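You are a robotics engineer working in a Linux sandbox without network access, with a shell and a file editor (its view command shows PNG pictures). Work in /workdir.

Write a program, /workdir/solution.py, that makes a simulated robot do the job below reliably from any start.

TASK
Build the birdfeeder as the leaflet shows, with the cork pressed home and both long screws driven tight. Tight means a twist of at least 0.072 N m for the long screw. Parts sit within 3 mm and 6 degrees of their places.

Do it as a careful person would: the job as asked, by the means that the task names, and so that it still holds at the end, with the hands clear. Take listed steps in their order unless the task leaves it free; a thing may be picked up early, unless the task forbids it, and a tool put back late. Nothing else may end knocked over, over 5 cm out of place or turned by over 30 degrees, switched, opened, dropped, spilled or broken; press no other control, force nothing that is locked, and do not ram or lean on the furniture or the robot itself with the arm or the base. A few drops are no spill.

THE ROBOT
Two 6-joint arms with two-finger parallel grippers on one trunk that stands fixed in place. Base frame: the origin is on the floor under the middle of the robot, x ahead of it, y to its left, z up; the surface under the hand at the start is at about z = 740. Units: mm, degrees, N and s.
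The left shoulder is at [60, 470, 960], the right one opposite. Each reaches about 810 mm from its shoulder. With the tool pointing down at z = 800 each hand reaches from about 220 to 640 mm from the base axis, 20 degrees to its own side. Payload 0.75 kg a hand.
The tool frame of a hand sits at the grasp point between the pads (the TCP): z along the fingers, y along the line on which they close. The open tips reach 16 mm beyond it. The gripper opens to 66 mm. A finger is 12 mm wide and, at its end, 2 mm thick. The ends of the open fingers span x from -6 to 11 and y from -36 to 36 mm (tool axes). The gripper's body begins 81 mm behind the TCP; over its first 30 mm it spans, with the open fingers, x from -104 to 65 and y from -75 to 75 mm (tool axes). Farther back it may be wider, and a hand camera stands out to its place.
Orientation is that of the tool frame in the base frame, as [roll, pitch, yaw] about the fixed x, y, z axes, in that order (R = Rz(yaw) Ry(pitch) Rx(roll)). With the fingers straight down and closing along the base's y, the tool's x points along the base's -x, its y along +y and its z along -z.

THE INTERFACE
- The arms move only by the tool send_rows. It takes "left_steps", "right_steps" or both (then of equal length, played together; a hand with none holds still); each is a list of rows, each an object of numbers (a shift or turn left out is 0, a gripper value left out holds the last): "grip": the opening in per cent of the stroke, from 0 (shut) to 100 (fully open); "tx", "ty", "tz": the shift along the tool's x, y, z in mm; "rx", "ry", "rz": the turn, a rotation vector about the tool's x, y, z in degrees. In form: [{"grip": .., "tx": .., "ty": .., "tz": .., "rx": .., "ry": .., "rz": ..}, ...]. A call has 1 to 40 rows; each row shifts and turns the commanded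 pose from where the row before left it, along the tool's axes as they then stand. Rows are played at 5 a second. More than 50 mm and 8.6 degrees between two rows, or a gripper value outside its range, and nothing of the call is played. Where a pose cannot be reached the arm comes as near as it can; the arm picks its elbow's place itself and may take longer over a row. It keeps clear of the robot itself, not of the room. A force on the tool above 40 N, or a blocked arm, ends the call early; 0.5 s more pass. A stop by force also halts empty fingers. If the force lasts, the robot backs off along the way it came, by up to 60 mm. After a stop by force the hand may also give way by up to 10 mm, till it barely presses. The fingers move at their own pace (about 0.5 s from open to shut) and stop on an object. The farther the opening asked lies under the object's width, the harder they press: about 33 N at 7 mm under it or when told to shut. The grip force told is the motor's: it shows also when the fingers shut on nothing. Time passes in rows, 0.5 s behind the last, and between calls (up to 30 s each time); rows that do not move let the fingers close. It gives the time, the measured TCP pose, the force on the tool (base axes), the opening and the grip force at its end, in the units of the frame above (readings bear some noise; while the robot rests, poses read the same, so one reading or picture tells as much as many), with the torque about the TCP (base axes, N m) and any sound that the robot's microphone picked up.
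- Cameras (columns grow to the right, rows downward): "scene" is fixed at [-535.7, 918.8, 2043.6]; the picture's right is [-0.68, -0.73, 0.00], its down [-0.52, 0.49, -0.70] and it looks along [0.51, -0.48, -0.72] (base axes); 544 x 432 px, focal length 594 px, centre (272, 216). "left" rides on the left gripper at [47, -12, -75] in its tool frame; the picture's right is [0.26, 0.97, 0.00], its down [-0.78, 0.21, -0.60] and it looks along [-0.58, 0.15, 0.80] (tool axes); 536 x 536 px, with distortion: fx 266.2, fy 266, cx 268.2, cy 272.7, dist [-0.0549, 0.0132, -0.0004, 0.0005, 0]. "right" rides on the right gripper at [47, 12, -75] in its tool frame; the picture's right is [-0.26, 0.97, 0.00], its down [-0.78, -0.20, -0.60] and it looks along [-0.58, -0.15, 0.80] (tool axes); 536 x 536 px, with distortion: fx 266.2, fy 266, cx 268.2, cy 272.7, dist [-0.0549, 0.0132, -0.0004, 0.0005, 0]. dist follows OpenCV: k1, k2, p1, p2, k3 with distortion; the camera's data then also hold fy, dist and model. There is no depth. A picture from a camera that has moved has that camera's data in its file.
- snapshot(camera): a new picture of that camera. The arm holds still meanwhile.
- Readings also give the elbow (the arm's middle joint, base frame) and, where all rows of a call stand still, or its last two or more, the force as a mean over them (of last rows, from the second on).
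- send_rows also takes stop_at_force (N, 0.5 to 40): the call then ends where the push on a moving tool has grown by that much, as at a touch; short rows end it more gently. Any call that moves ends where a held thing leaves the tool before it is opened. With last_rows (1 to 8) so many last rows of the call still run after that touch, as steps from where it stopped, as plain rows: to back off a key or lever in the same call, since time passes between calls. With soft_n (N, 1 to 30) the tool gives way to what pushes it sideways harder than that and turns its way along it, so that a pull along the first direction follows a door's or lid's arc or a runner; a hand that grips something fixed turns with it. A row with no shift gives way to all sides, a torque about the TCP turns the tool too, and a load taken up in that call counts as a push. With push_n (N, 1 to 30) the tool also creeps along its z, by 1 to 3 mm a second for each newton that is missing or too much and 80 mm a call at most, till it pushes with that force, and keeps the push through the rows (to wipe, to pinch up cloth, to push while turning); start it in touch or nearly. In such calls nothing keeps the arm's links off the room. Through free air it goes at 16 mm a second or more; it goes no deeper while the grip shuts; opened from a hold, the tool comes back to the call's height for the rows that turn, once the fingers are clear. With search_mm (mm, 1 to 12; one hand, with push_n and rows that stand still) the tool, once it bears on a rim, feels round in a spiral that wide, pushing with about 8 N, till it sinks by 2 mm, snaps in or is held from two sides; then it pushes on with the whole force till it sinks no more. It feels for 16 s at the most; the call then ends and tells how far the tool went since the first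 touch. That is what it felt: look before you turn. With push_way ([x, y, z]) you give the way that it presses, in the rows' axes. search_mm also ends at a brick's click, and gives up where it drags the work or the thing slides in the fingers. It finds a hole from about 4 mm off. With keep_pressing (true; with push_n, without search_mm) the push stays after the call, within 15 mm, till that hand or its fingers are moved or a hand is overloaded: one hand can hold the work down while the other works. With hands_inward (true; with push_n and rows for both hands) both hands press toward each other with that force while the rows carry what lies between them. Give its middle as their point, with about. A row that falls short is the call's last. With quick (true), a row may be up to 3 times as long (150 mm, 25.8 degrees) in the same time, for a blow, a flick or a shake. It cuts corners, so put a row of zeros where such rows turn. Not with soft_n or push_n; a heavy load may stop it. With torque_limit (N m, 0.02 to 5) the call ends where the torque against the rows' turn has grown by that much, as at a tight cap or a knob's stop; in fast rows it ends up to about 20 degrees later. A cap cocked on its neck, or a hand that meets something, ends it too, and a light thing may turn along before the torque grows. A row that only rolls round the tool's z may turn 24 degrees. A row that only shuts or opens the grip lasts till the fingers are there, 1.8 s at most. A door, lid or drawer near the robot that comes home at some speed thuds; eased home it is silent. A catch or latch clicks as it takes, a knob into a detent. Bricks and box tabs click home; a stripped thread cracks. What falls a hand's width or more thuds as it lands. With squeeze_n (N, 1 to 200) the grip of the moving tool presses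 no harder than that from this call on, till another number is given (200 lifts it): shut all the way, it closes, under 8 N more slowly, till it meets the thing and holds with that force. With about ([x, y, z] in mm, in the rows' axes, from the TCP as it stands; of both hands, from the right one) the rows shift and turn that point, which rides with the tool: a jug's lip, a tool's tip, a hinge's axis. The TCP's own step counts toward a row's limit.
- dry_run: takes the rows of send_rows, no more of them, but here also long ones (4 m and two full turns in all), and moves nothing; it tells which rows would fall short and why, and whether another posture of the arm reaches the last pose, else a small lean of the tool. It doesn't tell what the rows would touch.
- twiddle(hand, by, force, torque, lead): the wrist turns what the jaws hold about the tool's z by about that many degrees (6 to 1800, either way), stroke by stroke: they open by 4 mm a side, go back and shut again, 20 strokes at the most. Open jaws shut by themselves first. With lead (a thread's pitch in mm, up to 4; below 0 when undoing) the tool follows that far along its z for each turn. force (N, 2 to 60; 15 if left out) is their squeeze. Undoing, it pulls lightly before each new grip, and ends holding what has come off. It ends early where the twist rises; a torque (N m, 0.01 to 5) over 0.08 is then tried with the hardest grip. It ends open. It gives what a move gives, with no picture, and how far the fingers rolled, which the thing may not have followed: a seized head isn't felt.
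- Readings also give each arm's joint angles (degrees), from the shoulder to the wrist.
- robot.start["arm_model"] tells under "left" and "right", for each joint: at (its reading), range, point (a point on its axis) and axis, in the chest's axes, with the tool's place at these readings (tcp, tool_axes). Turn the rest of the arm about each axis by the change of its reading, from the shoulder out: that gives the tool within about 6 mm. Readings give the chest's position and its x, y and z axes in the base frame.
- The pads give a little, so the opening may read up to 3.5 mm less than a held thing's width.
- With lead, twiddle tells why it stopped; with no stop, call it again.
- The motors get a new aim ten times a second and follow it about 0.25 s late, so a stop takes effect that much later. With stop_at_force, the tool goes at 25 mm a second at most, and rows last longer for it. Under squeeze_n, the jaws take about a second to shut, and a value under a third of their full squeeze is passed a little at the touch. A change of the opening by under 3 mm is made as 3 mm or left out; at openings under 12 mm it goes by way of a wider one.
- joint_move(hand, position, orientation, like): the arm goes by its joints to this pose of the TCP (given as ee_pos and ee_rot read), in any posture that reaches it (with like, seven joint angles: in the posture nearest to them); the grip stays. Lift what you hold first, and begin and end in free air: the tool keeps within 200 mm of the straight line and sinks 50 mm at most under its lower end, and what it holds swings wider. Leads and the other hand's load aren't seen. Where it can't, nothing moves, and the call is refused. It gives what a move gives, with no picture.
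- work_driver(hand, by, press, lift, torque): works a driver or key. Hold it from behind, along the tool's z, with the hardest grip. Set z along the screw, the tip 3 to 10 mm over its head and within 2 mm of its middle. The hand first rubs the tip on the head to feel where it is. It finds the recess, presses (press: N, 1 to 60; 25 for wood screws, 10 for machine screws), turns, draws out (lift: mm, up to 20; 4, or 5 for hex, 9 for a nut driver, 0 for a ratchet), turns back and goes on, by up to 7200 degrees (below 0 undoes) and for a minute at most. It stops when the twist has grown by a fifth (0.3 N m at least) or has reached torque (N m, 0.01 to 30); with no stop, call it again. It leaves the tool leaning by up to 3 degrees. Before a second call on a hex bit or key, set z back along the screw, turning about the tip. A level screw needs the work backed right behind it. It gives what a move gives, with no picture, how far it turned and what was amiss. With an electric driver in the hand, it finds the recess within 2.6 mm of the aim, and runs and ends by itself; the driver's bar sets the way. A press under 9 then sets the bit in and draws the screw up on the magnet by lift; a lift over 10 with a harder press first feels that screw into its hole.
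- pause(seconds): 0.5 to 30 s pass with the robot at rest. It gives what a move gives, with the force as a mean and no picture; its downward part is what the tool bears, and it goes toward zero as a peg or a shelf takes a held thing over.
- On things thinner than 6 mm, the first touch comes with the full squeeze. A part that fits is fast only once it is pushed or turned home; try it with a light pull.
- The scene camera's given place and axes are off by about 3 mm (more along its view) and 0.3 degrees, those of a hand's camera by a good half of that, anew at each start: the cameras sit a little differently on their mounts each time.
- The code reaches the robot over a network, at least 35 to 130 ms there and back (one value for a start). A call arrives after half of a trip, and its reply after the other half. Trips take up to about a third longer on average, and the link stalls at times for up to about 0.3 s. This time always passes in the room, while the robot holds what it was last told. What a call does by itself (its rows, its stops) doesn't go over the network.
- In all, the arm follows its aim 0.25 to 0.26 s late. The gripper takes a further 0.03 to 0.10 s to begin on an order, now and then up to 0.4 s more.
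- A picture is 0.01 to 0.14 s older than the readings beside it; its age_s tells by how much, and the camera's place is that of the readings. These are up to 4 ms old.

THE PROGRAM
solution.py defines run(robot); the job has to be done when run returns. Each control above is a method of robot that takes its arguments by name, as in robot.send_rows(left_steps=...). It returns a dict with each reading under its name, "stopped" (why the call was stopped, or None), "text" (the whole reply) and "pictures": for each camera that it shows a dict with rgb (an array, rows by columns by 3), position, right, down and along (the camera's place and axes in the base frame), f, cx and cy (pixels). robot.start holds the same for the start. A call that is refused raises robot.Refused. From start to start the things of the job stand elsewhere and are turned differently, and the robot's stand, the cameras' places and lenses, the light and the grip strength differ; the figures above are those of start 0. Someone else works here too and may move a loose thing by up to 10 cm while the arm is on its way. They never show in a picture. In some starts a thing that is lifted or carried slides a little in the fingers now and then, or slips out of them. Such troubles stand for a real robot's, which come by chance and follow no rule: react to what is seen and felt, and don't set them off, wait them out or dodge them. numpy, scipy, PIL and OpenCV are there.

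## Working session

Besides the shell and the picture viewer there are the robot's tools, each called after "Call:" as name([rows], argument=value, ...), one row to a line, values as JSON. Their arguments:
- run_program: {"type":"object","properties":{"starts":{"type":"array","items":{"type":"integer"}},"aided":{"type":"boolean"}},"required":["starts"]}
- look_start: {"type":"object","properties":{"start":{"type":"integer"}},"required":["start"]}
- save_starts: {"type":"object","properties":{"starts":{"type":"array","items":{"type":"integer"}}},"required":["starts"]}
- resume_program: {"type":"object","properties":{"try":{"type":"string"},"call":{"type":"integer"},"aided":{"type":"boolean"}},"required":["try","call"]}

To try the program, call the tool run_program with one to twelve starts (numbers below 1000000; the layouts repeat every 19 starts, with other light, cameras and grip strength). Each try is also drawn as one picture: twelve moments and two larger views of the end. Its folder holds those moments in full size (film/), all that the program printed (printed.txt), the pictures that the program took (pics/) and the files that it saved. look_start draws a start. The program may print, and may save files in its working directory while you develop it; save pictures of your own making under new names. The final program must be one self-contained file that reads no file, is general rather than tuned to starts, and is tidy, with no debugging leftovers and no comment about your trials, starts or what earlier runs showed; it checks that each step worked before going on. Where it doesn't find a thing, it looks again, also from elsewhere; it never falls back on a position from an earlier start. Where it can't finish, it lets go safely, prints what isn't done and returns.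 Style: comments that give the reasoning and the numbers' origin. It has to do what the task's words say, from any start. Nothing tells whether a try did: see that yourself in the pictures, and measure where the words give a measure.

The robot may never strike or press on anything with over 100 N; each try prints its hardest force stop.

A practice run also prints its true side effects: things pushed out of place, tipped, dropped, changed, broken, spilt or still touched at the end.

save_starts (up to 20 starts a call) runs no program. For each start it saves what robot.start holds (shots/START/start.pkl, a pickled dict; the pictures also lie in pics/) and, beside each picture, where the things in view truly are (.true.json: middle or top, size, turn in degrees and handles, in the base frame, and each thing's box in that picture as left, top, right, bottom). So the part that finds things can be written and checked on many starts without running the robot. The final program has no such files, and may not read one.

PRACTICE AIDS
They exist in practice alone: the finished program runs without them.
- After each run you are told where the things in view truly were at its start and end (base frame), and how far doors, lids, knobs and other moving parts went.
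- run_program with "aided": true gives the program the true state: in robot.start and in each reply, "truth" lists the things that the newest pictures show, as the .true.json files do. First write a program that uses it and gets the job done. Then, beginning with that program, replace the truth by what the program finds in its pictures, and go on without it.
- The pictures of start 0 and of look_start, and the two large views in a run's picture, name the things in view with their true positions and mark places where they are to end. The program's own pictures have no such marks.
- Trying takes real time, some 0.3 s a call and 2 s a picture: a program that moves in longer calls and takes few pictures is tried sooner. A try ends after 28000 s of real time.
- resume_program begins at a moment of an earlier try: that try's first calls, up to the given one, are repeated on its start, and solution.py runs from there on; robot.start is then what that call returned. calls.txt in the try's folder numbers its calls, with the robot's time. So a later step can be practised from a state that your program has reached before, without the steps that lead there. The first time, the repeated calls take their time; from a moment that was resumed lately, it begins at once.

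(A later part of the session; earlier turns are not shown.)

Call:
run_program(starts=[230,231,232,233,234,235])

```text
start 230: the program ran to its end; ended at 1421 s after 591 calls; force stops 0; side effects: none; picture: runs/068_start230/film.png
truly, at the start (base frame, mm): feeder base middle [532.0, 33.0, 754.0], turned -82.0 degrees; seed wedge middle [254.0, -25.0, 756.0], turned -67.0 degrees; feeder gable middle [478.0, 474.0, 790.0], turned -70.0 degrees; clear pane middle [460.0, 265.0, 782.0], turned -90.0 degrees; feeder perch middle [246.0, 269.0, 746.0], turned -81.0 degrees; feeder gable middle [337.0, 467.0, 790.0], turned -120.0 degrees; clear pane middle [520.0, 265.0, 782.0], turned -90.0 degrees; feeder perch middle [349.0, 290.0, 756.0], turned -90.0 degrees; green feeder roof middle [308.0, -235.0, 761.0], turned -86.0 degrees; feeder hanger middle [467.0, -261.0, 771.0], turned -95.0 degrees; filler cork middle [592.0, -157.0, 752.0], turned -120.0 degrees; long screw middle [530.0, -160.0, 812.0], turned -90.0 degrees; long screw middle [530.0, -210.0, 812.0], turned -90.0 degrees; electric cross screwdriver middle [529.0, -333.0, 899.0], turned -90.0 degrees; way bar (green end pushed in: it drives in; red: o middle [524.0, -333.0, 848.0], slid to 5.0 (shut -5.0, open 5.0); electric cross screwdriver shaft middle [530.0, -333.0, 795.0], turned to 0.0 degrees (shut 0.0, open 360.0)
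truly, at the end (base frame, mm): feeder base middle [339.0, -159.0, 754.0], turned -91.0 degrees; seed wedge middle [339.0, -158.0, 772.0], turned -91.0 degrees; feeder gable middle [340.0, -83.0, 806.0], turned -91.0 degrees; feeder perch middle [245.0, -157.0, 756.0], turned -91.0 degrees; feeder gable middle [339.0, -233.0, 806.0], turned 89.0 degrees; clear pane middle [303.0, -157.0, 812.0], turned -90.0 degrees; feeder perch middle [433.0, -159.0, 756.0], turned -91.0 degrees; green feeder roof middle [339.0, -158.0, 853.0], turned -91.0 degrees; feeder hanger middle [340.0, -158.0, 905.0], turned 89.0 degrees; filler cork middle [339.0, -158.0, 874.0], turned -75.0 degrees; long screw middle [338.0, -234.0, 815.0], turned -127.0 degrees; long screw middle [340.0, -84.0, 815.0], turned -131.0 degrees; cross screwdriver middle [530.0, -416.0, 841.0], turned -90.0 degrees; electric cross screwdriver middle [530.0, -330.0, 899.0], turned -90.0 degrees; way bar (green end pushed in: it drives in; red: o middle [525.0, -331.0, 848.0], slid to 5.0 (shut -5.0, open 5.0); electric cross screwdriver shaft middle [530.0, -332.0, 795.0], turned to -4668.7 degrees (shut 0.0, open 360.0)
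truly, parts that move: way bar (green end pushed in: it drives in; red: o slides from -5 (shut) to 5 (open) mm: 5 at the start, 5 to 5 on the way, 5 at the end; electric cross screwdriver shaft turns from 0 (shut) to 360 (open) degrees: 0 at the start, -4668.7 to 0 on the way, -4668.7 at the end
the wedge: the right arm was stopped: stopped in row 8 (right hand): the held thing left the tool; the commanded pose is now the measured one
The birdfeeder is built.

start 231: the program ran to its end; ended at 1332 s after 553 calls; force stops 0; side effects: none; picture: runs/068_start231/film.png
truly, at the start (base frame, mm): feeder base middle [498.0, -21.0, 754.0], turned -175.0 degrees; seed wedge middle [408.0, 261.0, 756.0], turned -102.0 degrees; feeder gable middle [512.0, 353.0, 790.0], turned -63.0 degrees; clear pane middle [460.0, 215.0, 782.0], turned -90.0 degrees; feeder perch middle [239.0, 136.0, 746.0], turned -105.0 degrees; feeder gable middle [392.0, 377.0, 790.0], turned -83.0 degrees; clear pane middle [520.0, 215.0, 782.0], turned -90.0 degrees; feeder perch middle [349.0, 240.0, 756.0], turned -90.0 degrees; green feeder roof middle [367.0, -282.0, 761.0], turned -108.0 degrees; feeder hanger middle [671.0, -225.0, 771.0], turned -89.0 degrees; filler cork middle [258.0, -112.0, 752.0], turned -75.0 degrees; long screw middle [530.0, -210.0, 812.0], turned -90.0 degrees; long screw middle [530.0, -260.0, 812.0], turned -90.0 degrees; electric cross screwdriver middle [529.0, -382.0, 899.0], turned -90.0 degrees; way bar (green end pushed in: it drives in; red: o middle [524.0, -382.0, 848.0], slid to 5.0 (shut -5.0, open 5.0); cross screwdriver middle [530.0, -466.0, 841.0], turned -90.0 degrees
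truly, at the end (base frame, mm): feeder base middle [334.0, -162.0, 754.0], turned -93.0 degrees; seed wedge middle [334.0, -161.0, 772.0], turned 87.0 degrees; feeder gable middle [337.0, -87.0, 806.0], turned -93.0 degrees; feeder perch middle [239.0, -157.0, 756.0], turned -93.0 degrees; feeder gable middle [330.0, -236.0, 806.0], turned 87.0 degrees; clear pane middle [297.0, -160.0, 812.0], turned -93.0 degrees; feeder perch middle [428.0, -165.0, 756.0], turned -93.0 degrees; green feeder roof middle [334.0, -162.0, 853.0], turned 87.0 degrees; feeder hanger middle [333.0, -161.0, 905.0], turned -93.0 degrees; filler cork middle [334.0, -162.0, 874.0], turned -79.0 degrees; long screw middle [337.0, -87.0, 815.0], turned 124.0 degrees; long screw middle [330.0, -237.0, 815.0], turned -102.0 degrees; electric cross screwdriver middle [531.0, -383.0, 899.0], turned -90.0 degrees; cross screwdriver middle [530.0, -466.0, 841.0], turned -90.0 degrees; way bar (green end pushed in: it drives in; red: o middle [526.0, -383.0, 849.0], slid to 5.0 (shut -5.0, open 5.0); electric cross screwdriver shaft middle [530.0, -383.0, 795.0], turned to -4826.1 degrees (shut 0.0, open 360.0)
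truly, parts that move: way bar (green end pushed in: it drives in; red: o slides from -5 (shut) to 5 (open) mm: 5 at the start, 5 to 5 on the way, 5 at the end; electric cross screwdriver shaft turns from 0 (shut) to 360 (open) degrees: 0 at the start, -4826.1 to 0 on the way, -4826.1 at the end
The birdfeeder is built.

start 232: the program ran to its end; ended at 1474 s after 625 calls; force stops 0; side effects: none; picture: runs/068_start232/film.png
truly, at the start (base frame, mm): feeder base middle [511.0, 14.0, 754.0], turned 29.0 degrees; seed wedge middle [309.0, 90.0, 756.0], turned -73.0 degrees; feeder gable middle [456.0, 488.0, 790.0], turned -81.0 degrees; clear pane middle [510.0, 265.0, 782.0], turned -90.0 degrees; feeder perch middle [341.0, 290.0, 756.0], turned -90.0 degrees; feeder gable middle [335.0, 442.0, 790.0], turned -61.0 degrees; clear pane middle [570.0, 265.0, 782.0], turned -90.0 degrees; feeder perch middle [463.0, 290.0, 746.0], turned -88.0 degrees; green feeder roof middle [340.0, -278.0, 761.0], turned -92.0 degrees; feeder hanger middle [466.0, -258.0, 771.0], turned -96.0 degrees; filler cork middle [322.0, -8.0, 752.0], turned -100.0 degrees; long screw middle [580.0, -160.0, 812.0], turned -90.0 degrees; long screw middle [580.0, -210.0, 812.0], turned -90.0 degrees; electric cross screwdriver middle [579.0, -332.0, 899.0], turned -90.0 degrees; way bar (green end pushed in: it drives in; red: o middle [574.0, -332.0, 848.0], slid to 5.0 (shut -5.0, open 5.0); cross screwdriver middle [580.0, -416.0, 841.0], turned -90.0 degrees
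truly, at the end (base frame, mm): feeder base middle [334.0, -167.0, 754.0], turned 88.0 degrees; seed wedge middle [333.0, -166.0, 772.0], turned -92.0 degrees; feeder gable middle [337.0, -92.0, 806.0], turned -92.0 degrees; feeder perch middle [239.0, -162.0, 756.0], turned -92.0 degrees; feeder gable middle [330.0, -241.0, 806.0], turned 88.0 degrees; clear pane middle [298.0, -165.0, 812.0], turned -92.0 degrees; feeder perch middle [428.0, -170.0, 756.0], turned -92.0 degrees; green feeder roof middle [334.0, -166.0, 853.0], turned -92.0 degrees; feeder hanger middle [334.0, -167.0, 905.0], turned -93.0 degrees; filler cork middle [334.0, -166.0, 874.0], turned -132.0 degrees; long screw middle [337.0, -92.0, 815.0], turned -124.0 degrees; long screw middle [331.0, -242.0, 815.0], turned 125.0 degrees; electric cross screwdriver middle [577.0, -334.0, 899.0], turned -91.0 degrees; cross screwdriver middle [580.0, -416.0, 841.0], turned -90.0 degrees; way bar (green end pushed in: it drives in; red: o middle [573.0, -333.0, 848.0], slid to 5.0 (shut -5.0, open 5.0); electric cross screwdriver shaft middle [580.0, -333.0, 795.0], turned to -4827.4 degrees (shut 0.0, open 360.0)
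truly, parts that move: way bar (green end pushed in: it drives in; red: o slides from -5 (shut) to 5 (open) mm: 5 at the start, 5 to 5 on the way, 5 at the end; electric cross screwdriver shaft turns from 0 (shut) to 360 (open) degrees: 0 at the start, -4827.4 to 0 on the way, -4827.4 at the end
The birdfeeder is built.

start 233: the program ran to its end; ended at 1326 s after 557 calls; force stops 0; side effects: none; picture: runs/068_start233/film.png
truly, at the start (base frame, mm): feeder base middle [443.0, 48.0, 754.0], turned -79.0 degrees; seed wedge middle [255.0, 87.0, 756.0], turned -109.0 degrees; feeder gable middle [473.0, 521.0, 790.0], turned -72.0 degrees; clear pane middle [460.0, 315.0, 782.0], turned -90.0 degrees; feeder perch middle [244.0, 328.0, 746.0], turned -78.0 degrees; feeder gable middle [309.0, 494.0, 790.0], turned -82.0 degrees; clear pane middle [520.0, 315.0, 782.0], turned -90.0 degrees; feeder perch middle [349.0, 340.0, 756.0], turned -90.0 degrees; green feeder roof middle [305.0, -219.0, 761.0], turned -92.0 degrees; feeder hanger middle [428.0, -191.0, 771.0], turned -85.0 degrees; filler cork middle [403.0, 250.0, 752.0], turned -101.0 degrees; long screw middle [530.0, -110.0, 812.0], turned -90.0 degrees; long screw middle [530.0, -160.0, 812.0], turned -90.0 degrees; electric cross screwdriver middle [529.0, -282.0, 899.0], turned -90.0 degrees; electric cross screwdriver shaft middle [530.0, -282.0, 795.0], turned to 0.0 degrees (shut 0.0, open 360.0); leaflet middle [717.0, 218.0, 873.0], turned -98.0 degrees
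truly, at the end (base frame, mm): feeder base middle [334.0, -163.0, 754.0], turned -91.0 degrees; seed wedge middle [334.0, -163.0, 772.0], turned -91.0 degrees; feeder gable middle [335.0, -88.0, 806.0], turned -91.0 degrees; feeder perch middle [240.0, -161.0, 756.0], turned -91.0 degrees; feeder gable middle [333.0, -238.0, 806.0], turned 89.0 degrees; clear pane middle [298.0, -162.0, 812.0], turned -91.0 degrees; feeder perch middle [428.0, -164.0, 756.0], turned -91.0 degrees; green feeder roof middle [334.0, -162.0, 853.0], turned -91.0 degrees; feeder hanger middle [334.0, -162.0, 905.0], turned -91.0 degrees; filler cork middle [334.0, -162.0, 874.0], turned -102.0 degrees; long screw middle [335.0, -88.0, 815.0], turned 53.0 degrees; long screw middle [333.0, -238.0, 815.0], turned 119.0 degrees; cross screwdriver middle [530.0, -366.0, 841.0], turned -90.0 degrees; electric cross screwdriver middle [528.0, -282.0, 899.0], turned -91.0 degrees; way bar (green end pushed in: it drives in; red: o middle [524.0, -282.0, 848.0], slid to 5.0 (shut -5.0, open 5.0); electric cross screwdriver shaft middle [530.0, -283.0, 795.0], turned to -8368.4 degrees (shut 0.0, open 360.0)
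truly, parts that move: electric cross screwdriver shaft turns from 0 (shut) to 360 (open) degrees: 0 at the start, -8368.4 to 0 on the way, -8368.4 at the end; way bar (green end pushed in: it drives in; red: o slides from -5 (shut) to 5 (open) mm: 5 at the start, 5 to 5 on the way, 5 at the end
The birdfeeder is built.

start 234: the program ran to its end; ended at 1222 s after 520 calls; force stops 0; side effects: none; picture: runs/068_start234/film.png
truly, at the start (base frame, mm): feeder base middle [438.0, -23.0, 754.0], turned -90.0 degrees; seed wedge middle [247.0, 4.0, 756.0], turned -106.0 degrees; feeder gable middle [499.0, 350.0, 790.0], turned -83.0 degrees; clear pane middle [460.0, 215.0, 782.0], turned -90.0 degrees; feeder perch middle [394.0, 224.0, 746.0], turned -95.0 degrees; feeder gable middle [273.0, 407.0, 790.0], turned -118.0 degrees; clear pane middle [520.0, 215.0, 782.0], turned -90.0 degrees; feeder perch middle [349.0, 240.0, 756.0], turned -90.0 degrees; green feeder roof middle [333.0, -361.0, 761.0], turned -113.0 degrees; feeder hanger middle [708.0, -209.0, 771.0], turned 23.0 degrees; filler cork middle [390.0, -194.0, 752.0], turned 177.0 degrees; long screw middle [530.0, -210.0, 812.0], turned -90.0 degrees; long screw middle [530.0, -260.0, 812.0], turned -90.0 degrees; electric cross screwdriver middle [529.0, -383.0, 899.0], turned -90.0 degrees; way bar (green end pushed in: it drives in; red: o middle [524.0, -383.0, 848.0], slid to 5.0 (shut -5.0, open 5.0); leaflet middle [675.0, 122.0, 873.0], turned -86.0 degrees
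truly, at the end (base frame, mm): feeder base middle [345.0, -7.0, 754.0], turned -91.0 degrees; seed wedge middle [345.0, -6.0, 772.0], turned -91.0 degrees; feeder gable middle [347.0, 68.0, 806.0], turned -91.0 degrees; clear pane middle [460.0, 215.0, 782.0], turned -90.0 degrees; feeder perch middle [251.0, -5.0, 756.0], turned -91.0 degrees; feeder gable middle [529.0, -5.0, 749.0], turned 173.0 degrees; clear pane middle [520.0, 215.0, 782.0], turned -90.0 degrees; feeder perch middle [439.0, -10.0, 756.0], turned -91.0 degrees; green feeder roof middle [333.0, -361.0, 761.0], turned -113.0 degrees; feeder hanger middle [708.0, -209.0, 771.0], turned 23.0 degrees; filler cork middle [390.0, -194.0, 752.0], turned 177.0 degrees; long screw middle [530.0, -210.0, 812.0], turned -90.0 degrees; long screw middle [530.0, -260.0, 812.0], turned -90.0 degrees; electric cross screwdriver middle [529.0, -383.0, 899.0], turned -90.0 degrees; cross screwdriver middle [530.0, -466.0, 841.0], turned -90.0 degrees; way bar (green end pushed in: it drives in; red: o middle [524.0, -383.0, 848.0], slid to 5.0 (shut -5.0, open 5.0)
truly, parts that move: way bar (green end pushed in: it drives in; red: o slides from -5 (shut) to 5 (open) mm: 5 at the start, 5 to 5 on the way, 5 at the end; electric cross screwdriver shaft turns from 0 (shut) to 360 (open) degrees: 0 at the start, 0 to 0 on the way, 0 at the end
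the gable: the gable does not show in the hand
the gable: the gable does not show in the hand
the gable: the gable is lost
the gable: the gable is lost
the gable: the gable is lost
the gable: the gable is lost
the gable: the gable is lost
the gable: the gable is lost
the gable: the gable is lost
Stopped: gave up on the gable. Not done: fitting the gable, fitting the pane, fitting the roof, fitting the cork, pressing the cork, fitting the hanger, fitting the screw, driving the screws.

start 235: the program ran to its end; ended at 1278 s after 522 calls; force stops 0; side effects: none; picture: runs/068_start235/film.png
truly, at the start (base frame, mm): feeder base middle [487.0, 21.0, 754.0], turned -146.0 degrees; seed wedge middle [263.0, 14.0, 756.0], turned -86.0 degrees; feeder gable middle [554.0, 413.0, 790.0], turned -104.0 degrees; clear pane middle [460.0, 265.0, 782.0], turned -90.0 degrees; feeder perch middle [258.0, 306.0, 746.0], turned -93.0 degrees; feeder gable middle [449.0, 487.0, 790.0], turned -106.0 degrees; clear pane middle [520.0, 265.0, 782.0], turned -90.0 degrees; feeder perch middle [414.0, 294.0, 746.0], turned -87.0 degrees; green feeder roof middle [340.0, -299.0, 761.0], turned -89.0 degrees; feeder hanger middle [463.0, -308.0, 771.0], turned -93.0 degrees; filler cork middle [631.0, -182.0, 752.0], turned -16.0 degrees; long screw middle [530.0, -160.0, 812.0], turned -90.0 degrees; long screw middle [530.0, -210.0, 812.0], turned -90.0 degrees; electric cross screwdriver middle [529.0, -333.0, 899.0], turned -90.0 degrees; way bar (green end pushed in: it drives in; red: o middle [524.0, -333.0, 848.0], slid to 5.0 (shut -5.0, open 5.0); electric cross screwdriver shaft middle [530.0, -333.0, 795.0], turned to 0.0 degrees (shut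 0.0, open 360.0)
truly, at the end (base frame, mm): feeder base middle [340.0, -154.0, 754.0], turned -91.0 degrees; seed wedge middle [340.0, -154.0, 772.0], turned -91.0 degrees; feeder gable middle [342.0, -79.0, 806.0], turned -91.0 degrees; feeder perch middle [246.0, -152.0, 756.0], turned -91.0 degrees; feeder gable middle [339.0, -229.0, 806.0], turned 89.0 degrees; clear pane middle [304.0, -153.0, 812.0], turned -91.0 degrees; feeder perch middle [434.0, -155.0, 756.0], turned -91.0 degrees; green feeder roof middle [341.0, -153.0, 853.0], turned -91.0 degrees; feeder hanger middle [341.0, -154.0, 905.0], turned 89.0 degrees; filler cork middle [341.0, -153.0, 874.0], turned 13.0 degrees; long screw middle [341.0, -79.0, 815.0], turned 89.0 degrees; long screw middle [339.0, -229.0, 815.0], turned -139.0 degrees; electric cross screwdriver middle [527.0, -330.0, 899.0], turned -89.0 degrees; cross screwdriver middle [530.0, -416.0, 841.0], turned -90.0 degrees; way bar (green end pushed in: it drives in; red: o middle [523.0, -331.0, 848.0], slid to 5.0 (shut -5.0, open 5.0); electric cross screwdriver shaft middle [530.0, -332.0, 795.0], turned to -4662.7 degrees (shut 0.0, open 360.0)
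truly, parts that move: way bar (green end pushed in: it drives in; red: o slides from -5 (shut) to 5 (open) mm: 5 at the start, 5 to 5 on the way, 5 at the end; electric cross screwdriver shaft turns from 0 (shut) to 360 (open) degrees: 0 at the start, -4662.7 to 0 on the way, -4662.7 at the end
The birdfeeder is built.
```

```bash
cd /workdir
ls runs/068_start234/pics/*.png | sed 's/.*\///' | sed -n 50,125p | tr '\n' ' '; echo; sed -n 170,250p runs/068_start234/calls.txt | awk '{printf "%s:%s:%s ",$1,$2,substr($4,1,4)}'
```

```text
150_left.png 151_right.png 156_left.png 157_right.png 160_left.png 163_left.png 167_left.png 170_left.png 171_right.png 173_left.png 174_right.png 177_left.png 178_right.png 184_left.png 185_right.png 188_left.png 191_left.png 196_left.png 202_left.png 203_right.png 206_left.png 207_right.png 213_left.png 220_left.png 223_right.png 225_right.png 227_right.png 229_right.png 231_right.png 233_right.png 236_right.png 238_right.png 240_right.png 242_right.png 245_right.png 248_right.png 250_right.png 252_right.png 254_right.png 256_right.png 258_right.png 260_right.png 263_right.png 265_right.png 268_right.png 270_right.png 273_left.png 275_left.png 278_right.png 280_right.png 282_right.png 284_right.png 286_right.png 288_right.png 290_right.png 292_right.png 296_right.png 298_left.png 300_right.png 302_right.png 304_right.png 306_right.png 308_right.png 310_right.png 313_right.png 315_right.png 317_right.png 320_right.png 322_left.png 324_left.png 326_left.png 328_right.png 331_right.png 333_right.png 335_left.png 337_right.png 
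170:422.0:snap 171:422.0:snap 172:425.3:send 173:427.3:send 174:427.6:snap 175:427.6:snap 176:430.9:send 177:440.2:send 178:448.9:send 179:455.7:send 180:455.7:snap 181:458.9:send 182:459.6:send 183:460.4:send 184:464.2:send 185:465.1:send 186:465.2:snap 187:466.2:join 188:469.9:send 189:470.0:snap 190:472.2:send 191:472.3:snap 192:475.3:send 193:475.3:snap 194:477.4:send 195:477.4:snap 196:482.4:send 197:482.4:snap 198:486.6:send 199:486.6:snap 200:491.1:send 201:491.1:snap 202:496.0:send 203:496.1:snap 204:499.9:send 205:500.0:snap 206:510.3:send 207:510.3:snap 208:511.2:join 209:514.7:send 210:514.8:snap 211:518.0:send 212:518.1:snap 213:524.4:send 214:524.4:snap 215:527.4:send 216:527.5:snap 217:531.5:send 218:531.5:snap 219:535.8:send 220:535.8:snap 221:541.3:send 222:541.3:snap 223:544.0:send 224:544.0:snap 225:547.2:send 226:547.3:snap 227:551.2:send 228:551.3:snap 229:552.1:join 230:555.3:send 231:555.4:snap 232:559.8:send 233:559.9:snap 234:560.7:join 235:566.9:send 236:566.9:snap 237:570.1:send 238:570.2:snap 239:580.7:send 240:580.8:snap 241:586.0:send 242:586.0:snap 243:589.5:send 244:589.5:snap 245:593.0:send 246:593.0:snap 247:598.6:send 248:598.6:snap 249:602.5:send 250:602.5:snap 
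```

View /workdir/runs/068_start234/film.png

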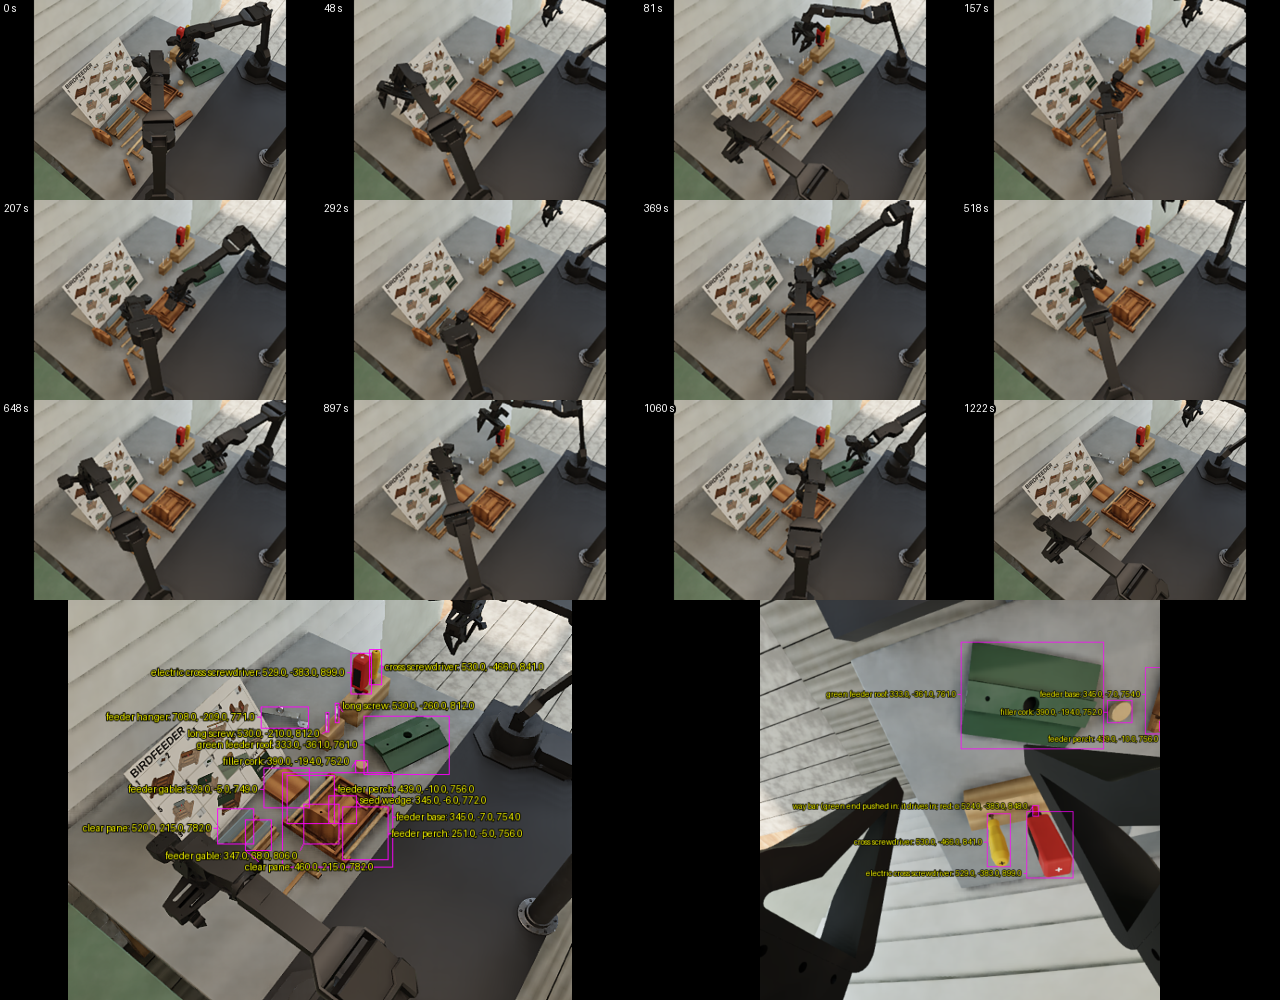

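```bash
cd /workdir && ls && cat runs/068_start234/printed.txt | tail -30 && sed -n 165,225p runs/068_start234/calls.txt | cut -c1-200
```

```text
bak
dev
pics
runs
shots
solution.py
src
start0
tmp
the gable: the gable does not show in the hand
the gable: the gable does not show in the hand
the gable: the gable is lost
the gable: the gable is lost
the gable: the gable is lost
the gable: the gable is lost
the gable: the gable is lost
the gable: the gable is lost
the gable: the gable is lost
Stopped: gave up on the gable. Not done: fitting the gable, fitting the pane, fitting the roof, fitting the cork, pressing the cork, fitting the hanger, fitting the screw, driving the screws.
165 392.6 s snapshot
166 398.6 s send_rows
167 407.3 s send_rows
168 413.5 s send_rows
169 421.9 s send_rows
170 422.0 s snapshot
171 422.0 s snapshot
172 425.3 s send_rows
173 427.3 s send_rows
174 427.6 s snapshot
175 427.6 s snapshot
176 430.9 s send_rows
177 440.2 s send_rows
178 448.9 s send_rows
179 455.7 s send_rows
180 455.7 s snapshot
181 458.9 s send_rows
182 459.6 s send_rows
183 460.4 s send_rows
184 464.2 s send_rows
185 465.1 s send_rows
186 465.2 s snapshot
187 466.2 s joint_move
188 469.9 s send_rows
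189 470.0 s snapshot
190 472.2 s send_rows
191 472.3 s snapshot
192 475.3 s send_rows
193 475.3 s snapshot
194 477.4 s send_rows
195 477.4 s snapshot
196 482.4 s send_rows
197 482.4 s snapshot
198 486.6 s send_rows
199 486.6 s snapshot
200 491.1 s send_rows
201 491.1 s snapshot
202 496.0 s send_rows
203 496.1 s snapshot
204 499.9 s send_rows
205 500.0 s snapshot
206 510.3 s send_rows
207 510.3 s snapshot
208 511.2 s joint_move
209 514.7 s send_rows
210 514.8 s snapshot
211 518.0 s send_rows
212 518.1 s snapshot
213 524.4 s send_rows
214 524.4 s snapshot
215 527.4 s send_rows
216 527.5 s snapshot
217 531.5 s send_rows
218 531.5 s snapshot
219 535.8 s send_rows
220 535.8 s snapshot
221 541.3 s send_rows
222 541.3 s snapshot
223 544.0 s send_rows
224 544.0 s snapshot
225 547.2 s send_rows
```

```bash
cd /workdir && wc -l src/* && cat src/l_moves.py
```

```text
   110 src/a_geom.py
   145 src/b_shape.py
   145 src/c_parts.py
   258 src/d_arm.py
   238 src/e_view.py
   179 src/f_hand.py
    83 src/g_space.py
   173 src/h_bench.py
   127 src/i_find.py
   238 src/j_survey.py
   294 src/k_plan.py
   432 src/l_moves.py
   481 src/m_job.py
  2903 total


# ----------------------------------------------------------------------------
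# Setting a held part in.
# ----------------------------------------------------------------------------
def offset(T, wanted):
    """How a pose lies against the wanted one: the shift in the room's axes, and the turn in degrees."""
    return T[:3, 3] - wanted[:3, 3], to_twist(T @ inv(wanted))[3:] / DEG


def scout(attempt, after):
    """Nothing for the first attempts; then unit shifts all round, each the golden angle on from the last."""
    return (attempt > after) * np.array([math.cos(2.4 * attempt), math.sin(2.4 * attempt)])


def lean_of(gable):
    """How far a seated gable leans outward, in degrees."""
    return -to_twist(inv(gable.seat) @ gable.T)[4] / DEG


def misfit(shape, T, wanted):
    """The largest shift of the shape's lowest corners, along each of the wanted pose's axes."""
    foot = shape.corners[shape.corners[:, 2] < shape.corners[:, 2].min() + 7]
    return np.abs(apply(inv(wanted) @ T, foot) - foot).max(0)


class Approach:
    """A held thing over its seat, which is given in the pose that frame() tells; the supports are the
    things that this pose rests on. Where it can, the other hand comes to watch from the side."""

    def __init__(self, handling, hand, goal, frame, supports):
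        self.handling, self.hand, self.thing, self.goal = handling, hand, hand.held, goal
        self.frame, self.supports = frame, supports
        bench, watcher = handling.bench, handling.bench.other(hand)
        hovers = (self.tool(self.over(goal.entry + share * HOVER)) for share in (1, 0.8, 0.6))
        hover, lowest = next((T for T in hovers if hand.joints_for(T, 1.0) is not None), None), self.tool(self.over(goal.short))
        postures = [None if T is None else hand.joints_for(T, 1.0)
                    for T in (hover, lowest, hand.standoff(lowest, hand.grasp.depth + 45))]
        bench.make_way(hand, postures)
        bench.travel(hand, postures[0])
        T = self.over(goal.entry + 3)
        nearest = min(supports[1:] or supports, key=lambda support: np.linalg.norm((support.pose() - T)[:3, 3]))
        points = watch_points(bench, watcher, self.thing, T, nearest, [q for q in postures if q is not None])
        self.eyes = [hand, watcher] if bench.visit(watcher, [q for _, q in points[:8]]) else [hand]
        if self.thing.kind is SCREW:
            self.eyes.reverse()  # its own hand's camera looks along the way that it swings
        self.observe()

    def place(self, move=np.eye(4)):
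        return self.frame() @ self.goal.seat @ move @ self.goal.likeness

    def over(self, height, aside=(0, 0)):
        return self.place(pose((*aside, height)))

    def tool(self, T):
        return T @ inv(self.thing.T)

    def height(self):
        return (self.thing.pose() - self.place())[2, 3]

    def miss(self, aside=(0, 0)):
        """How far the thing's tip, or the worse of its screw holes, is off its line."""
        points = [(s * GABLE_X * (self.thing.kind in (ROOF, HANGER)), 0, 0) for s in SIGNS]
        return np.linalg.norm((apply(self.thing.pose(), points) - apply(self.over(0, aside), points))[:, :2], axis=1).max()

    def observe(self):
        if self.thing.kind is SCREW:
            # A newton on its tip turns it between the pads.
            self.thing.belief.loosen(self.thing.block, self.hand.play_of(spread((0.3, 0.1, 0.3), (0.7, 4, 0.7))))
        seen = self.handling.look(self.eyes, *self.supports, self.thing)
        note('  off', tw(inv(self.place()) @ self.thing.pose()), 'sd', sds(self.thing.belief.doubt(self.supports[0], self.thing)))  # DEV
        if not seen:
            raise Trouble(f'the {self.thing.kind.name} does not show in the hand')

    def go(self, height, aside=(0, 0), speed=SLOW, touch=True):
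        self.hand.go(self.tool(self.over(height, aside)), speed, touch=touch)
        note('  go', height, tw(inv(self.over(height)) @ self.thing.pose()))  # DEV

    def align(self, height, tolerance, aside=(0, 0)):
        """Up to three moves through free air, each of which also improves the hand's trim."""
        for _ in range(3):
            if abs(self.height() - height) < 2.5 and self.miss(aside) < tolerance:
                return
            self.go(height, aside, touch=False)

    def touched(self):
        """After a touch the base may have slid a little."""
        if self.supports[0].kind is BASE:
            self.thing.belief.loosen(self.supports[0].block, lying(BASE, 1.2, 0.6) * (1, 1, 0, 0, 0, 1))
        self.observe()

    def rise(self, height, speed=SLOW):
        """Straight up from where it is, so that nothing is dragged along."""
        if self.height() < height - 2:
            self.hand.retreat(shifted(self.hand.pose(), (height - self.height()) * EZ), speed)

    def lift_out(self):
        self.rise(self.goal.entry + 8, STEADY / 2)

    def splay(self):
        """The gables' outward lean in all, in degrees; a pane's end that has missed its groove makes 3.5 or more."""
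        return sum(lean_of(t) for t in self.supports if t.kind is GABLE)

    def sits(self):
        """The cork stands proud till it is pressed, and a screw till it is driven. Heights of the wedge's and a
        pane's corners show only to 2.5 mm, but out of its seat either would stand 5 mm high or more."""
        kind = self.thing.kind
        miss = misfit(kind.shape, self.thing.pose(), self.place())
        note('seated?', kind.name, miss, tw(inv(self.supports[0].pose() @ self.goal.seat @ self.goal.likeness) @ self.thing.pose()))  # DEV
        limits = {CORK: (3, 3, 11), SCREW: (3, 3, 18), WEDGE: (2.5, 2.5, 3.8), PANE: (2.5, 2.5, 4.5)}
        return (miss < limits.get(kind, 2.5)).all() and (kind is not PANE or self.splay() < 2.5)

    def stroke(self, sign):
        return [self.tool(self.place(move)) for move in stroke(self.thing.kind, sign)]

    def slide_in(self):
        """Either end may go first: the one that is easier on the arm, and the other after a failure."""
        hand, thing = self.hand, self.thing
        strains = {sign: max(strain(hand, T) for T in self.stroke(sign)) for sign in SIGNS}
        signs = sorted(SIGNS, key=strains.get)
        signs = [sign for sign in signs if strains[sign] < 10] or signs[:1]
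        for attempt in range(4):
            sign = signs[attempt % len(signs)]
            hand.go(self.stroke(sign)[0], STEADY / 2)
            self.observe()
            self.handling.settle(hand, lambda: self.stroke(sign)[0], 1.8, 2)
            hand.trace(self.stroke(sign)[1:])
            self.touched()
            note('  splay', self.splay())  # DEV
            # The fingers may stand on the base and keep the part from sinking, so each try forgives a little more.
            proud = misfit(thing.shape, thing.pose(), self.over(min(self.height(), 0)))[2]
            if proud < STROKES[thing.kind][1] + 0.7 * attempt and self.splay() < 2:
                return
            self.lift_out()
        raise Trouble(f'the {thing.kind.name} does not go in')

    def lay_on(self):
        """Nothing guides roof and hanger along the ridge, and sliding them would tilt the gables. They are
        set down and lifted again till their holes are within the screws' play, 1.5 mm, of their line."""
        self.go(5, touch=False)
        self.observe()
        for attempt in range(8):
            tolerance = 1.4 + 0.1 * attempt
            self.align(4, tolerance)
            self.go(-2)
            if self.miss() < tolerance:
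                self.touched()
                if self.miss() < tolerance + 0.2 and self.height() < 2.5:
                    return
        raise Trouble(f'the {self.thing.kind.name} does not lie true')

    def poise(self, rim, tolerance, aside):
        """Brings the tip over a rim, higher than the arm scatters, and measures it there. aside() is its line."""
        self.rise(rim + 4.5)
        self.align(rim + 4.5, 2.5 * tolerance, aside())
        if self.height() > rim + 12:
            raise Trouble(f'the {self.thing.kind.name} is held up on its way')
        self.observe()
        self.align(rim + 4.5, tolerance, aside())

    def dips(self, rim, aside):
        """Lowers the tip only 6 mm past the rim, since pressed on it the arm springs aside; tells whether it went in."""
        self.go(rim - 6, aside)
        return self.height() < rim - 3.6

    def peck(self, rim, tolerance=1.2):
        """Lowers a shaft into a hole. Where it stops, it is measured again, and later aimed a millimetre off, all round."""
        for attempt in range(9):
            aside = scout(attempt, 2)
            self.poise(rim, tolerance, lambda: aside)
            if self.dips(rim, aside):
                return
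        raise Trouble(f'the {self.thing.kind.name} does not go in')

    def hole(self, kind):
        """How far the screw's hole in the roof or the hanger is off the seat."""
        part, = (support for support in self.supports if support.kind is kind)
        holes = apply(inv(self.frame() @ self.goal.seat) @ part.pose(), [(s * GABLE_X, 0, 0) for s in SIGNS])
        return min(holes[:, :2], key=np.linalg.norm)

    def thread(self):
        """Hanger and roof lie loose, and their holes a little apart. The tip is aimed between the two, but within
        the hanger's. If it then stands on the roof, it draws the hanger along to the roof's hole."""
        def between():
            apart = self.hole(ROOF) - self.hole(HANGER)
            return self.hole(HANGER) + apart / max(2, np.linalg.norm(apart) / 0.6)

        rim = self.goal.entry
        for attempt in range(10):
            stray = 0.7 * scout(attempt, 3)
            self.poise(rim, 1.1, lambda: between() + stray)
            note('  holes', self.hole(HANGER), self.hole(ROOF))  # DEV
            if self.dips(rim, between() + stray):
                return
            # Vision tells the tip's height only to 2 mm, which is as much as the hanger's foot is thick.
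            if self.height() < rim + 1:
                self.go(self.height() + 0.3, self.hole(ROOF) + 0.5 * unit(self.hole(ROOF) - self.hole(HANGER)))
                if self.dips(rim, self.hole(ROOF)):
                    return
        raise Trouble('the screw does not go in')

    def jog(self):
        """A screw that stands beside its pilot hole only spins, and under the bit its tip cannot slide. So the bit
        nudges the head from the side, from all four corners. That levers the tip across till it drops in.
        Bit and head touch 7.5 mm apart; the head has 1.5 mm of play."""
        self.rise(5)
        for angle in (45, 225, 135, 315):
            side = (turn(EZ, angle) @ EX)[:2]
            self.go(5, 11 * side, touch=False)
            self.go(-5, 11 * side)
            self.go(-5, 3.5 * side, SLOW / 3)
            self.hand.trace([self.tool(self.over(height, 10 * side)) for height in (-5, 5)])

    def sink(self):
        """The rest of the way down a groove or hole, in steps that keep a jam's force under 25 N."""
        for height in np.linspace(self.height(), self.goal.short, 2 + int((self.height() - self.goal.short) / 25))[1:]:
            self.go(height, speed=STEADY / 2)
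            if self.height() > height + 6:
                raise Trouble(f'the {self.thing.kind.name} sticks')

    def lower(self):
        """If it fails, the thing is drawn straight out again, so that no later move drags the work along."""
        kind, entry = self.thing.kind, self.goal.entry
        try:
            if self.supports[0].kind is not BASE:
                self.peck(entry)
                self.goal.likeness = np.eye(4)
            elif kind in STROKES:
                self.slide_in()
            elif kind is CORK:
                self.peck(entry, 2.0)
            elif kind is SCREW:
                self.thread()
                # Under hanger and roof comes the gable's rim, which stands true on the base.
                self.frame = self.supports[0].pose
                self.peck(GABLE_HEIGHT)
            else:
                self.lay_on()
            if entry > 10:
                self.sink()
        except Trouble:
            self.lift_out()
            raise


# ----------------------------------------------------------------------------
# Handling: taking a thing, carrying it and letting go, each step checked by eye.
# ----------------------------------------------------------------------------
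class Handling:
    def __init__(self, robot):
        self.bench = Bench(robot)
        self.survey = Survey(self.bench)
        self.belief, self.base = self.bench.belief, None

    def upset(self, thing):
        """The covariance of what may have befallen a thing unnoticed: a slide in the fingers, a tilt in its
        seat, a nudge on the table."""
        if thing.parent in self.bench.hands:
            return thing.parent.play_of(spread((3, 0.3, 3), (1.5, 5, 1.5)))
        if thing.kind is SCREW and thing.parent is self.base:
            return np.diag(np.square(spread((0.3, 0.3, 6), (0.4, 0.4, 0.1))))
        if thing.kind is SCREW:
            return None  # the block is fixed and holds it straight
        if thing.seat is None:
            return np.diag(np.square(lying(thing.kind, 6, 4) if thing.parent is None else spread(2.5, 2)))
        if thing.kind in (GABLE, ROOF, HANGER):
            return np.diag(np.square(spread(0.3, (0.3, 3, 0.3)) if thing.kind is GABLE else lying(thing.kind, 3, 2)))
        return None

    def look(self, eyes, *things):
        """A picture from each of these hands. What a thing rests in is measured before it; tells whether the
        last thing was seen."""
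        views = [self.bench.snap(hand) for hand in eyes]
        order = [carrier for thing in things for carrier in reversed(thing.carriers()) if isinstance(carrier, Thing)]
        thing = things[-1]
        seen = {thing: self.bench.measure(views, thing, self.upset(thing)) for thing in dict.fromkeys(order)}[thing]
        long = thing.kind is PERCH and thing.seat is None or thing.kind is PANE and thing.parent in eyes and len(eyes) > 1
        if seen and (thing.parent is None or long) and self.bench.slide(views, thing):
            seen = self.bench.measure(views, thing, self.upset(thing))
        if seen and thing.kind is GABLE and thing.parent is None and self.bench.faces_away(views, thing):
            thing.put(None, thing.T @ flat(0, 0, 0, 180), lying(GABLE, 2, 1))
            seen = self.bench.measure(views, thing)
        return seen

    def review(self, thing, anchor, *others):
        """Looks at a thing from where an empty hand sees it best against the anchor; tells whether it shows."""
        hands = [hand for hand in self.bench.hands if hand.held is None]
        points = {hand: watch_points(self.bench, hand, thing, thing.pose(), anchor)[:8] for hand in hands}
        for hand in sorted(hands, key=lambda hand: points[hand][0][0] if points[hand] else math.inf):
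            if self.bench.visit(hand, [q for _, q in points[hand]]) and self.look([hand], anchor, *others, thing):
                return True
        return False

    def settle(self, hand, target, tolerance, tries=3):
        """Small moves till the fingers' ends are within the tolerance of where target() has them.
        Tells how far off they were at the last check."""
        for _ in range(tries):
            error = apply(hand.pose(), TIP) - apply(target(), TIP)
            note('  settle', error)  # DEV
            if np.linalg.norm(error / tolerance) < 1:
                break
            hand.go(target(), SLOW)
        return np.linalg.norm(error)

    def reach_for(self, hand, thing, grasp):
        """Brings the open fingers round the thing. False if it was not where the plan had it."""
        planned = thing.pose() @ grasp.T

        def target():
            return thing.pose() @ grasp.T

        def still_there():
            if not self.look([hand], thing):
                thing.lost = True
            shift, turned = offset(target(), planned)
            return not thing.lost and np.linalg.norm(shift) < 14 and np.linalg.norm(turned) < 9

        postures = [hand.joints_for(T) for T in (hand.standoff(planned, grasp.depth + LOOK), planned)]
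        self.bench.make_way(hand, postures)
        self.bench.travel(hand, postures[0], OPENING)
        if not still_there():
            return False
        hand.go(hand.standoff(target(), grasp.depth), width=grasp.opening)
        if not still_there():
            return False
        self.settle(hand, lambda: hand.standoff(target(), grasp.depth), (3, 3, 5))
        hand.go(target(), STEADY / 2)
        if self.settle(hand, target, (2.5, 2.5, 1.2 if thing.kind in (WEDGE, PERCH, CORK, HANGER) else 2.5)) > 4.5:
            # The fingers stand on something, or the robot holds them off its stand; either way it has cut the aim short.
            hand.aim, thing.lost = None, True
            hand.shyness += 0.8 * (planned[0, 3] < 215)
            raise Trouble(f'the fingers do not get to the {thing.kind.name}')
        return True

    def close_on(self, hand, thing, grasp):
        """The pads centre the thing and turn its faces to theirs."""
        if thing.kind is PERCH and grasp.contact[2] > TIP[2] - 2.5:
            # The lower finger is all but on the table. Nearly shut, it lets the hand come down past the perch's axis.
            hand.open_to(13.5)
            hand.go(thing.pose() @ grasp.T @ pose(3.5 * EZ), SLOW, touch=True)
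        hand.open_to(0)
        note('grip', thing.kind.name, hand.width, tw(inv(grasp.T) @ inv(thing.pose()) @ hand.pose()))  # DEV
        if not grasp.holds(hand):
            hand.open_to(grasp.opening)
            thing.lost = True
            raise Trouble(f'the grasp missed the {thing.kind.name}')
        contact = grasp.T @ pose(grasp.contact)
        if thing.parent and thing.parent.kind not in (BASE, ROOF):
            thing.home = thing.parent, thing.T
        thing.pass_to(hand, scatter_about(contact, spread((0.4, 3, 0.4), (3, 0.7, 4)) * (1 + 2 * grasp.rough)))
        squared, firm = adjoint(inv(contact)), spread((30, 0.2, 30), (2, 30, 0.4)) * (1 + 5 * grasp.rough)
        self.belief.learn(hand, thing, inv(grasp.T), squared.T @ np.diag(firm ** -2.0) @ squared)
        hand.held, hand.grasp, thing.seat = thing, grasp, None

    def take(self, hand, thing, grasp):
        if self.reach_for(hand, thing, grasp):
            lift = lift_of(thing)
            self.close_on(hand, thing, grasp)
            hand.retreat(shifted(hand.pose(), lift), STEADY / 2)
            if thing.kind is not SCREW:
                self.look([hand], thing)

    def let_go(self, hand, parent, deviations):
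        """The aim is first taken back to where the hand is, or it would spring forward as it opens."""
        thing, grasp = hand.held, hand.grasp
        hand.play([hand.aim_for(hand.q)])
        thing.pass_to(parent, deviations)
        hand.held = None
        hand.open_to(min(grasp.opening, grasp.size + 10))
        hand.back_off(*(grasp.depth + more for more in (45, 25, 10)))
        hand.open_to(OPENING)

    def set_down(self, hand, goal):
        """Puts the held thing on the table."""
        thing = hand.held
        postures = [hand.joints_for(shifted(goal.T, height * EZ) @ inv(thing.T)) for height in (HOVER, 0)]
        self.bench.make_way(hand, postures)
        self.bench.travel(hand, postures[0])
        self.look([hand], thing)
        hand.go(shifted(goal.T, -1.5 * EZ) @ inv(thing.T), STEADY / 2, touch=True)
        self.let_go(hand, None, spread(1, 1))
        T = thing.pose()
        thing.put(None, flat(*T[:2, 3], TABLE, yaw_of(T)) @ thing.kind.rests[0], lying(thing.kind, 3, 3))
        thing.lost = not self.look([hand], thing)

    def put_back(self, hand):
        """Stands the held thing in the rack or block that it came from. If it has turned between the pads, it may
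        be out of reach upright; it then enters with some of that lean, which the hole takes out of it."""
        thing, (holder, T) = hand.held, hand.held.home
        entry, turned = 2 * holder.shape.half[2] - T[2, 3], to_twist(hand.grasp.T @ thing.T) * (0, 0, 0, 1, 1, 0)
        over = shifted(holder.pose() @ T, (entry + 0.6 * HOVER) * EZ)
        lean = next((from_twist(share * turned) for share in (0, 0.3, 0.6)
                     if hand.joints_for(over @ from_twist(share * turned) @ inv(thing.T), 1.5) is not None), from_twist(turned))
        Approach(self, hand, Goal(holder.pose() @ T, entry, T, lean), holder.pose, [holder]).lower()
        self.let_go(hand, holder, spread(0.6, 0.5))

    def anchors(self, kind):
        """The seated parts that a part of that kind rests on or passes through."""
        kinds = {PANE: [GABLE], ROOF: [GABLE], CORK: [ROOF], HANGER: [ROOF], SCREW: [ROOF, HANGER]}.get(kind, [])
        return [thing for thing in self.bench.things if thing.kind in kinds and thing.seat is not None]

    def feeder(self, kind):
        """The base's pose as it counts for that kind. Roof and hanger lie loose and a little off: the cork
        goes with the roof, hanger and screws midway between all the holes that have to line up."""
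        frames = [a.pose() @ inv(a.seat) for a in self.anchors(kind) if a.kind is not GABLE]
        frames += [self.base.pose()] * (kind is not CORK or not frames)
        ends = np.mean([apply(T, [(s * GABLE_X, 0, RIDGE) for s in SIGNS]) for T in frames], 0)
        return flat(*ends.mean(0)[:2], self.base.pose()[2, 3], heading(ends[1] - ends[0]))

    def stand(self, screw, T, sunk):
        """A screw's holes leave it a millimetre of play at the head. It has sunk by up to twice `sunk` mm."""
        screw.put(self.base, shifted(T, -sunk * EZ), spread((0.3, 0.3, 1.2 * sunk), (0.4, 0.4, 0.1)))

    def seat(self, hand, goal):
        """Sets the held part in, lets go, and looks whether it sits."""
        thing, kind = hand.held, hand.held.kind
        approach = Approach(self, hand, goal, lambda: self.feeder(kind), [self.base] + self.anchors(kind))
        approach.lower()
        wanted = inv(self.base.pose()) @ approach.place()
        self.let_go(hand, approach.supports[-1] if kind is CORK else self.base, spread(0.6, 0.5))
        if kind is SCREW:
            self.stand(thing, wanted, 1.0)
        elif kind in STROKES:
            thing.put(self.base, wanted, spread((0.4, 0.4, 0.3), 0.3))
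        seen = self.look(approach.eyes, *approach.supports, thing)
        if not (seen and approach.sits()):
            # One pair of pictures can mislead, and taking a part out again has its own risks.
            seen = self.review(thing, approach.supports[-1], *approach.supports) or seen
        # A screw has nowhere to go but down its holes. Its head alone may be too small to show; the driver will feel it.
        thing.lost = not seen and kind is not SCREW
        if not thing.lost and approach.sits():
            thing.seat = goal.seat @ goal.likeness
```

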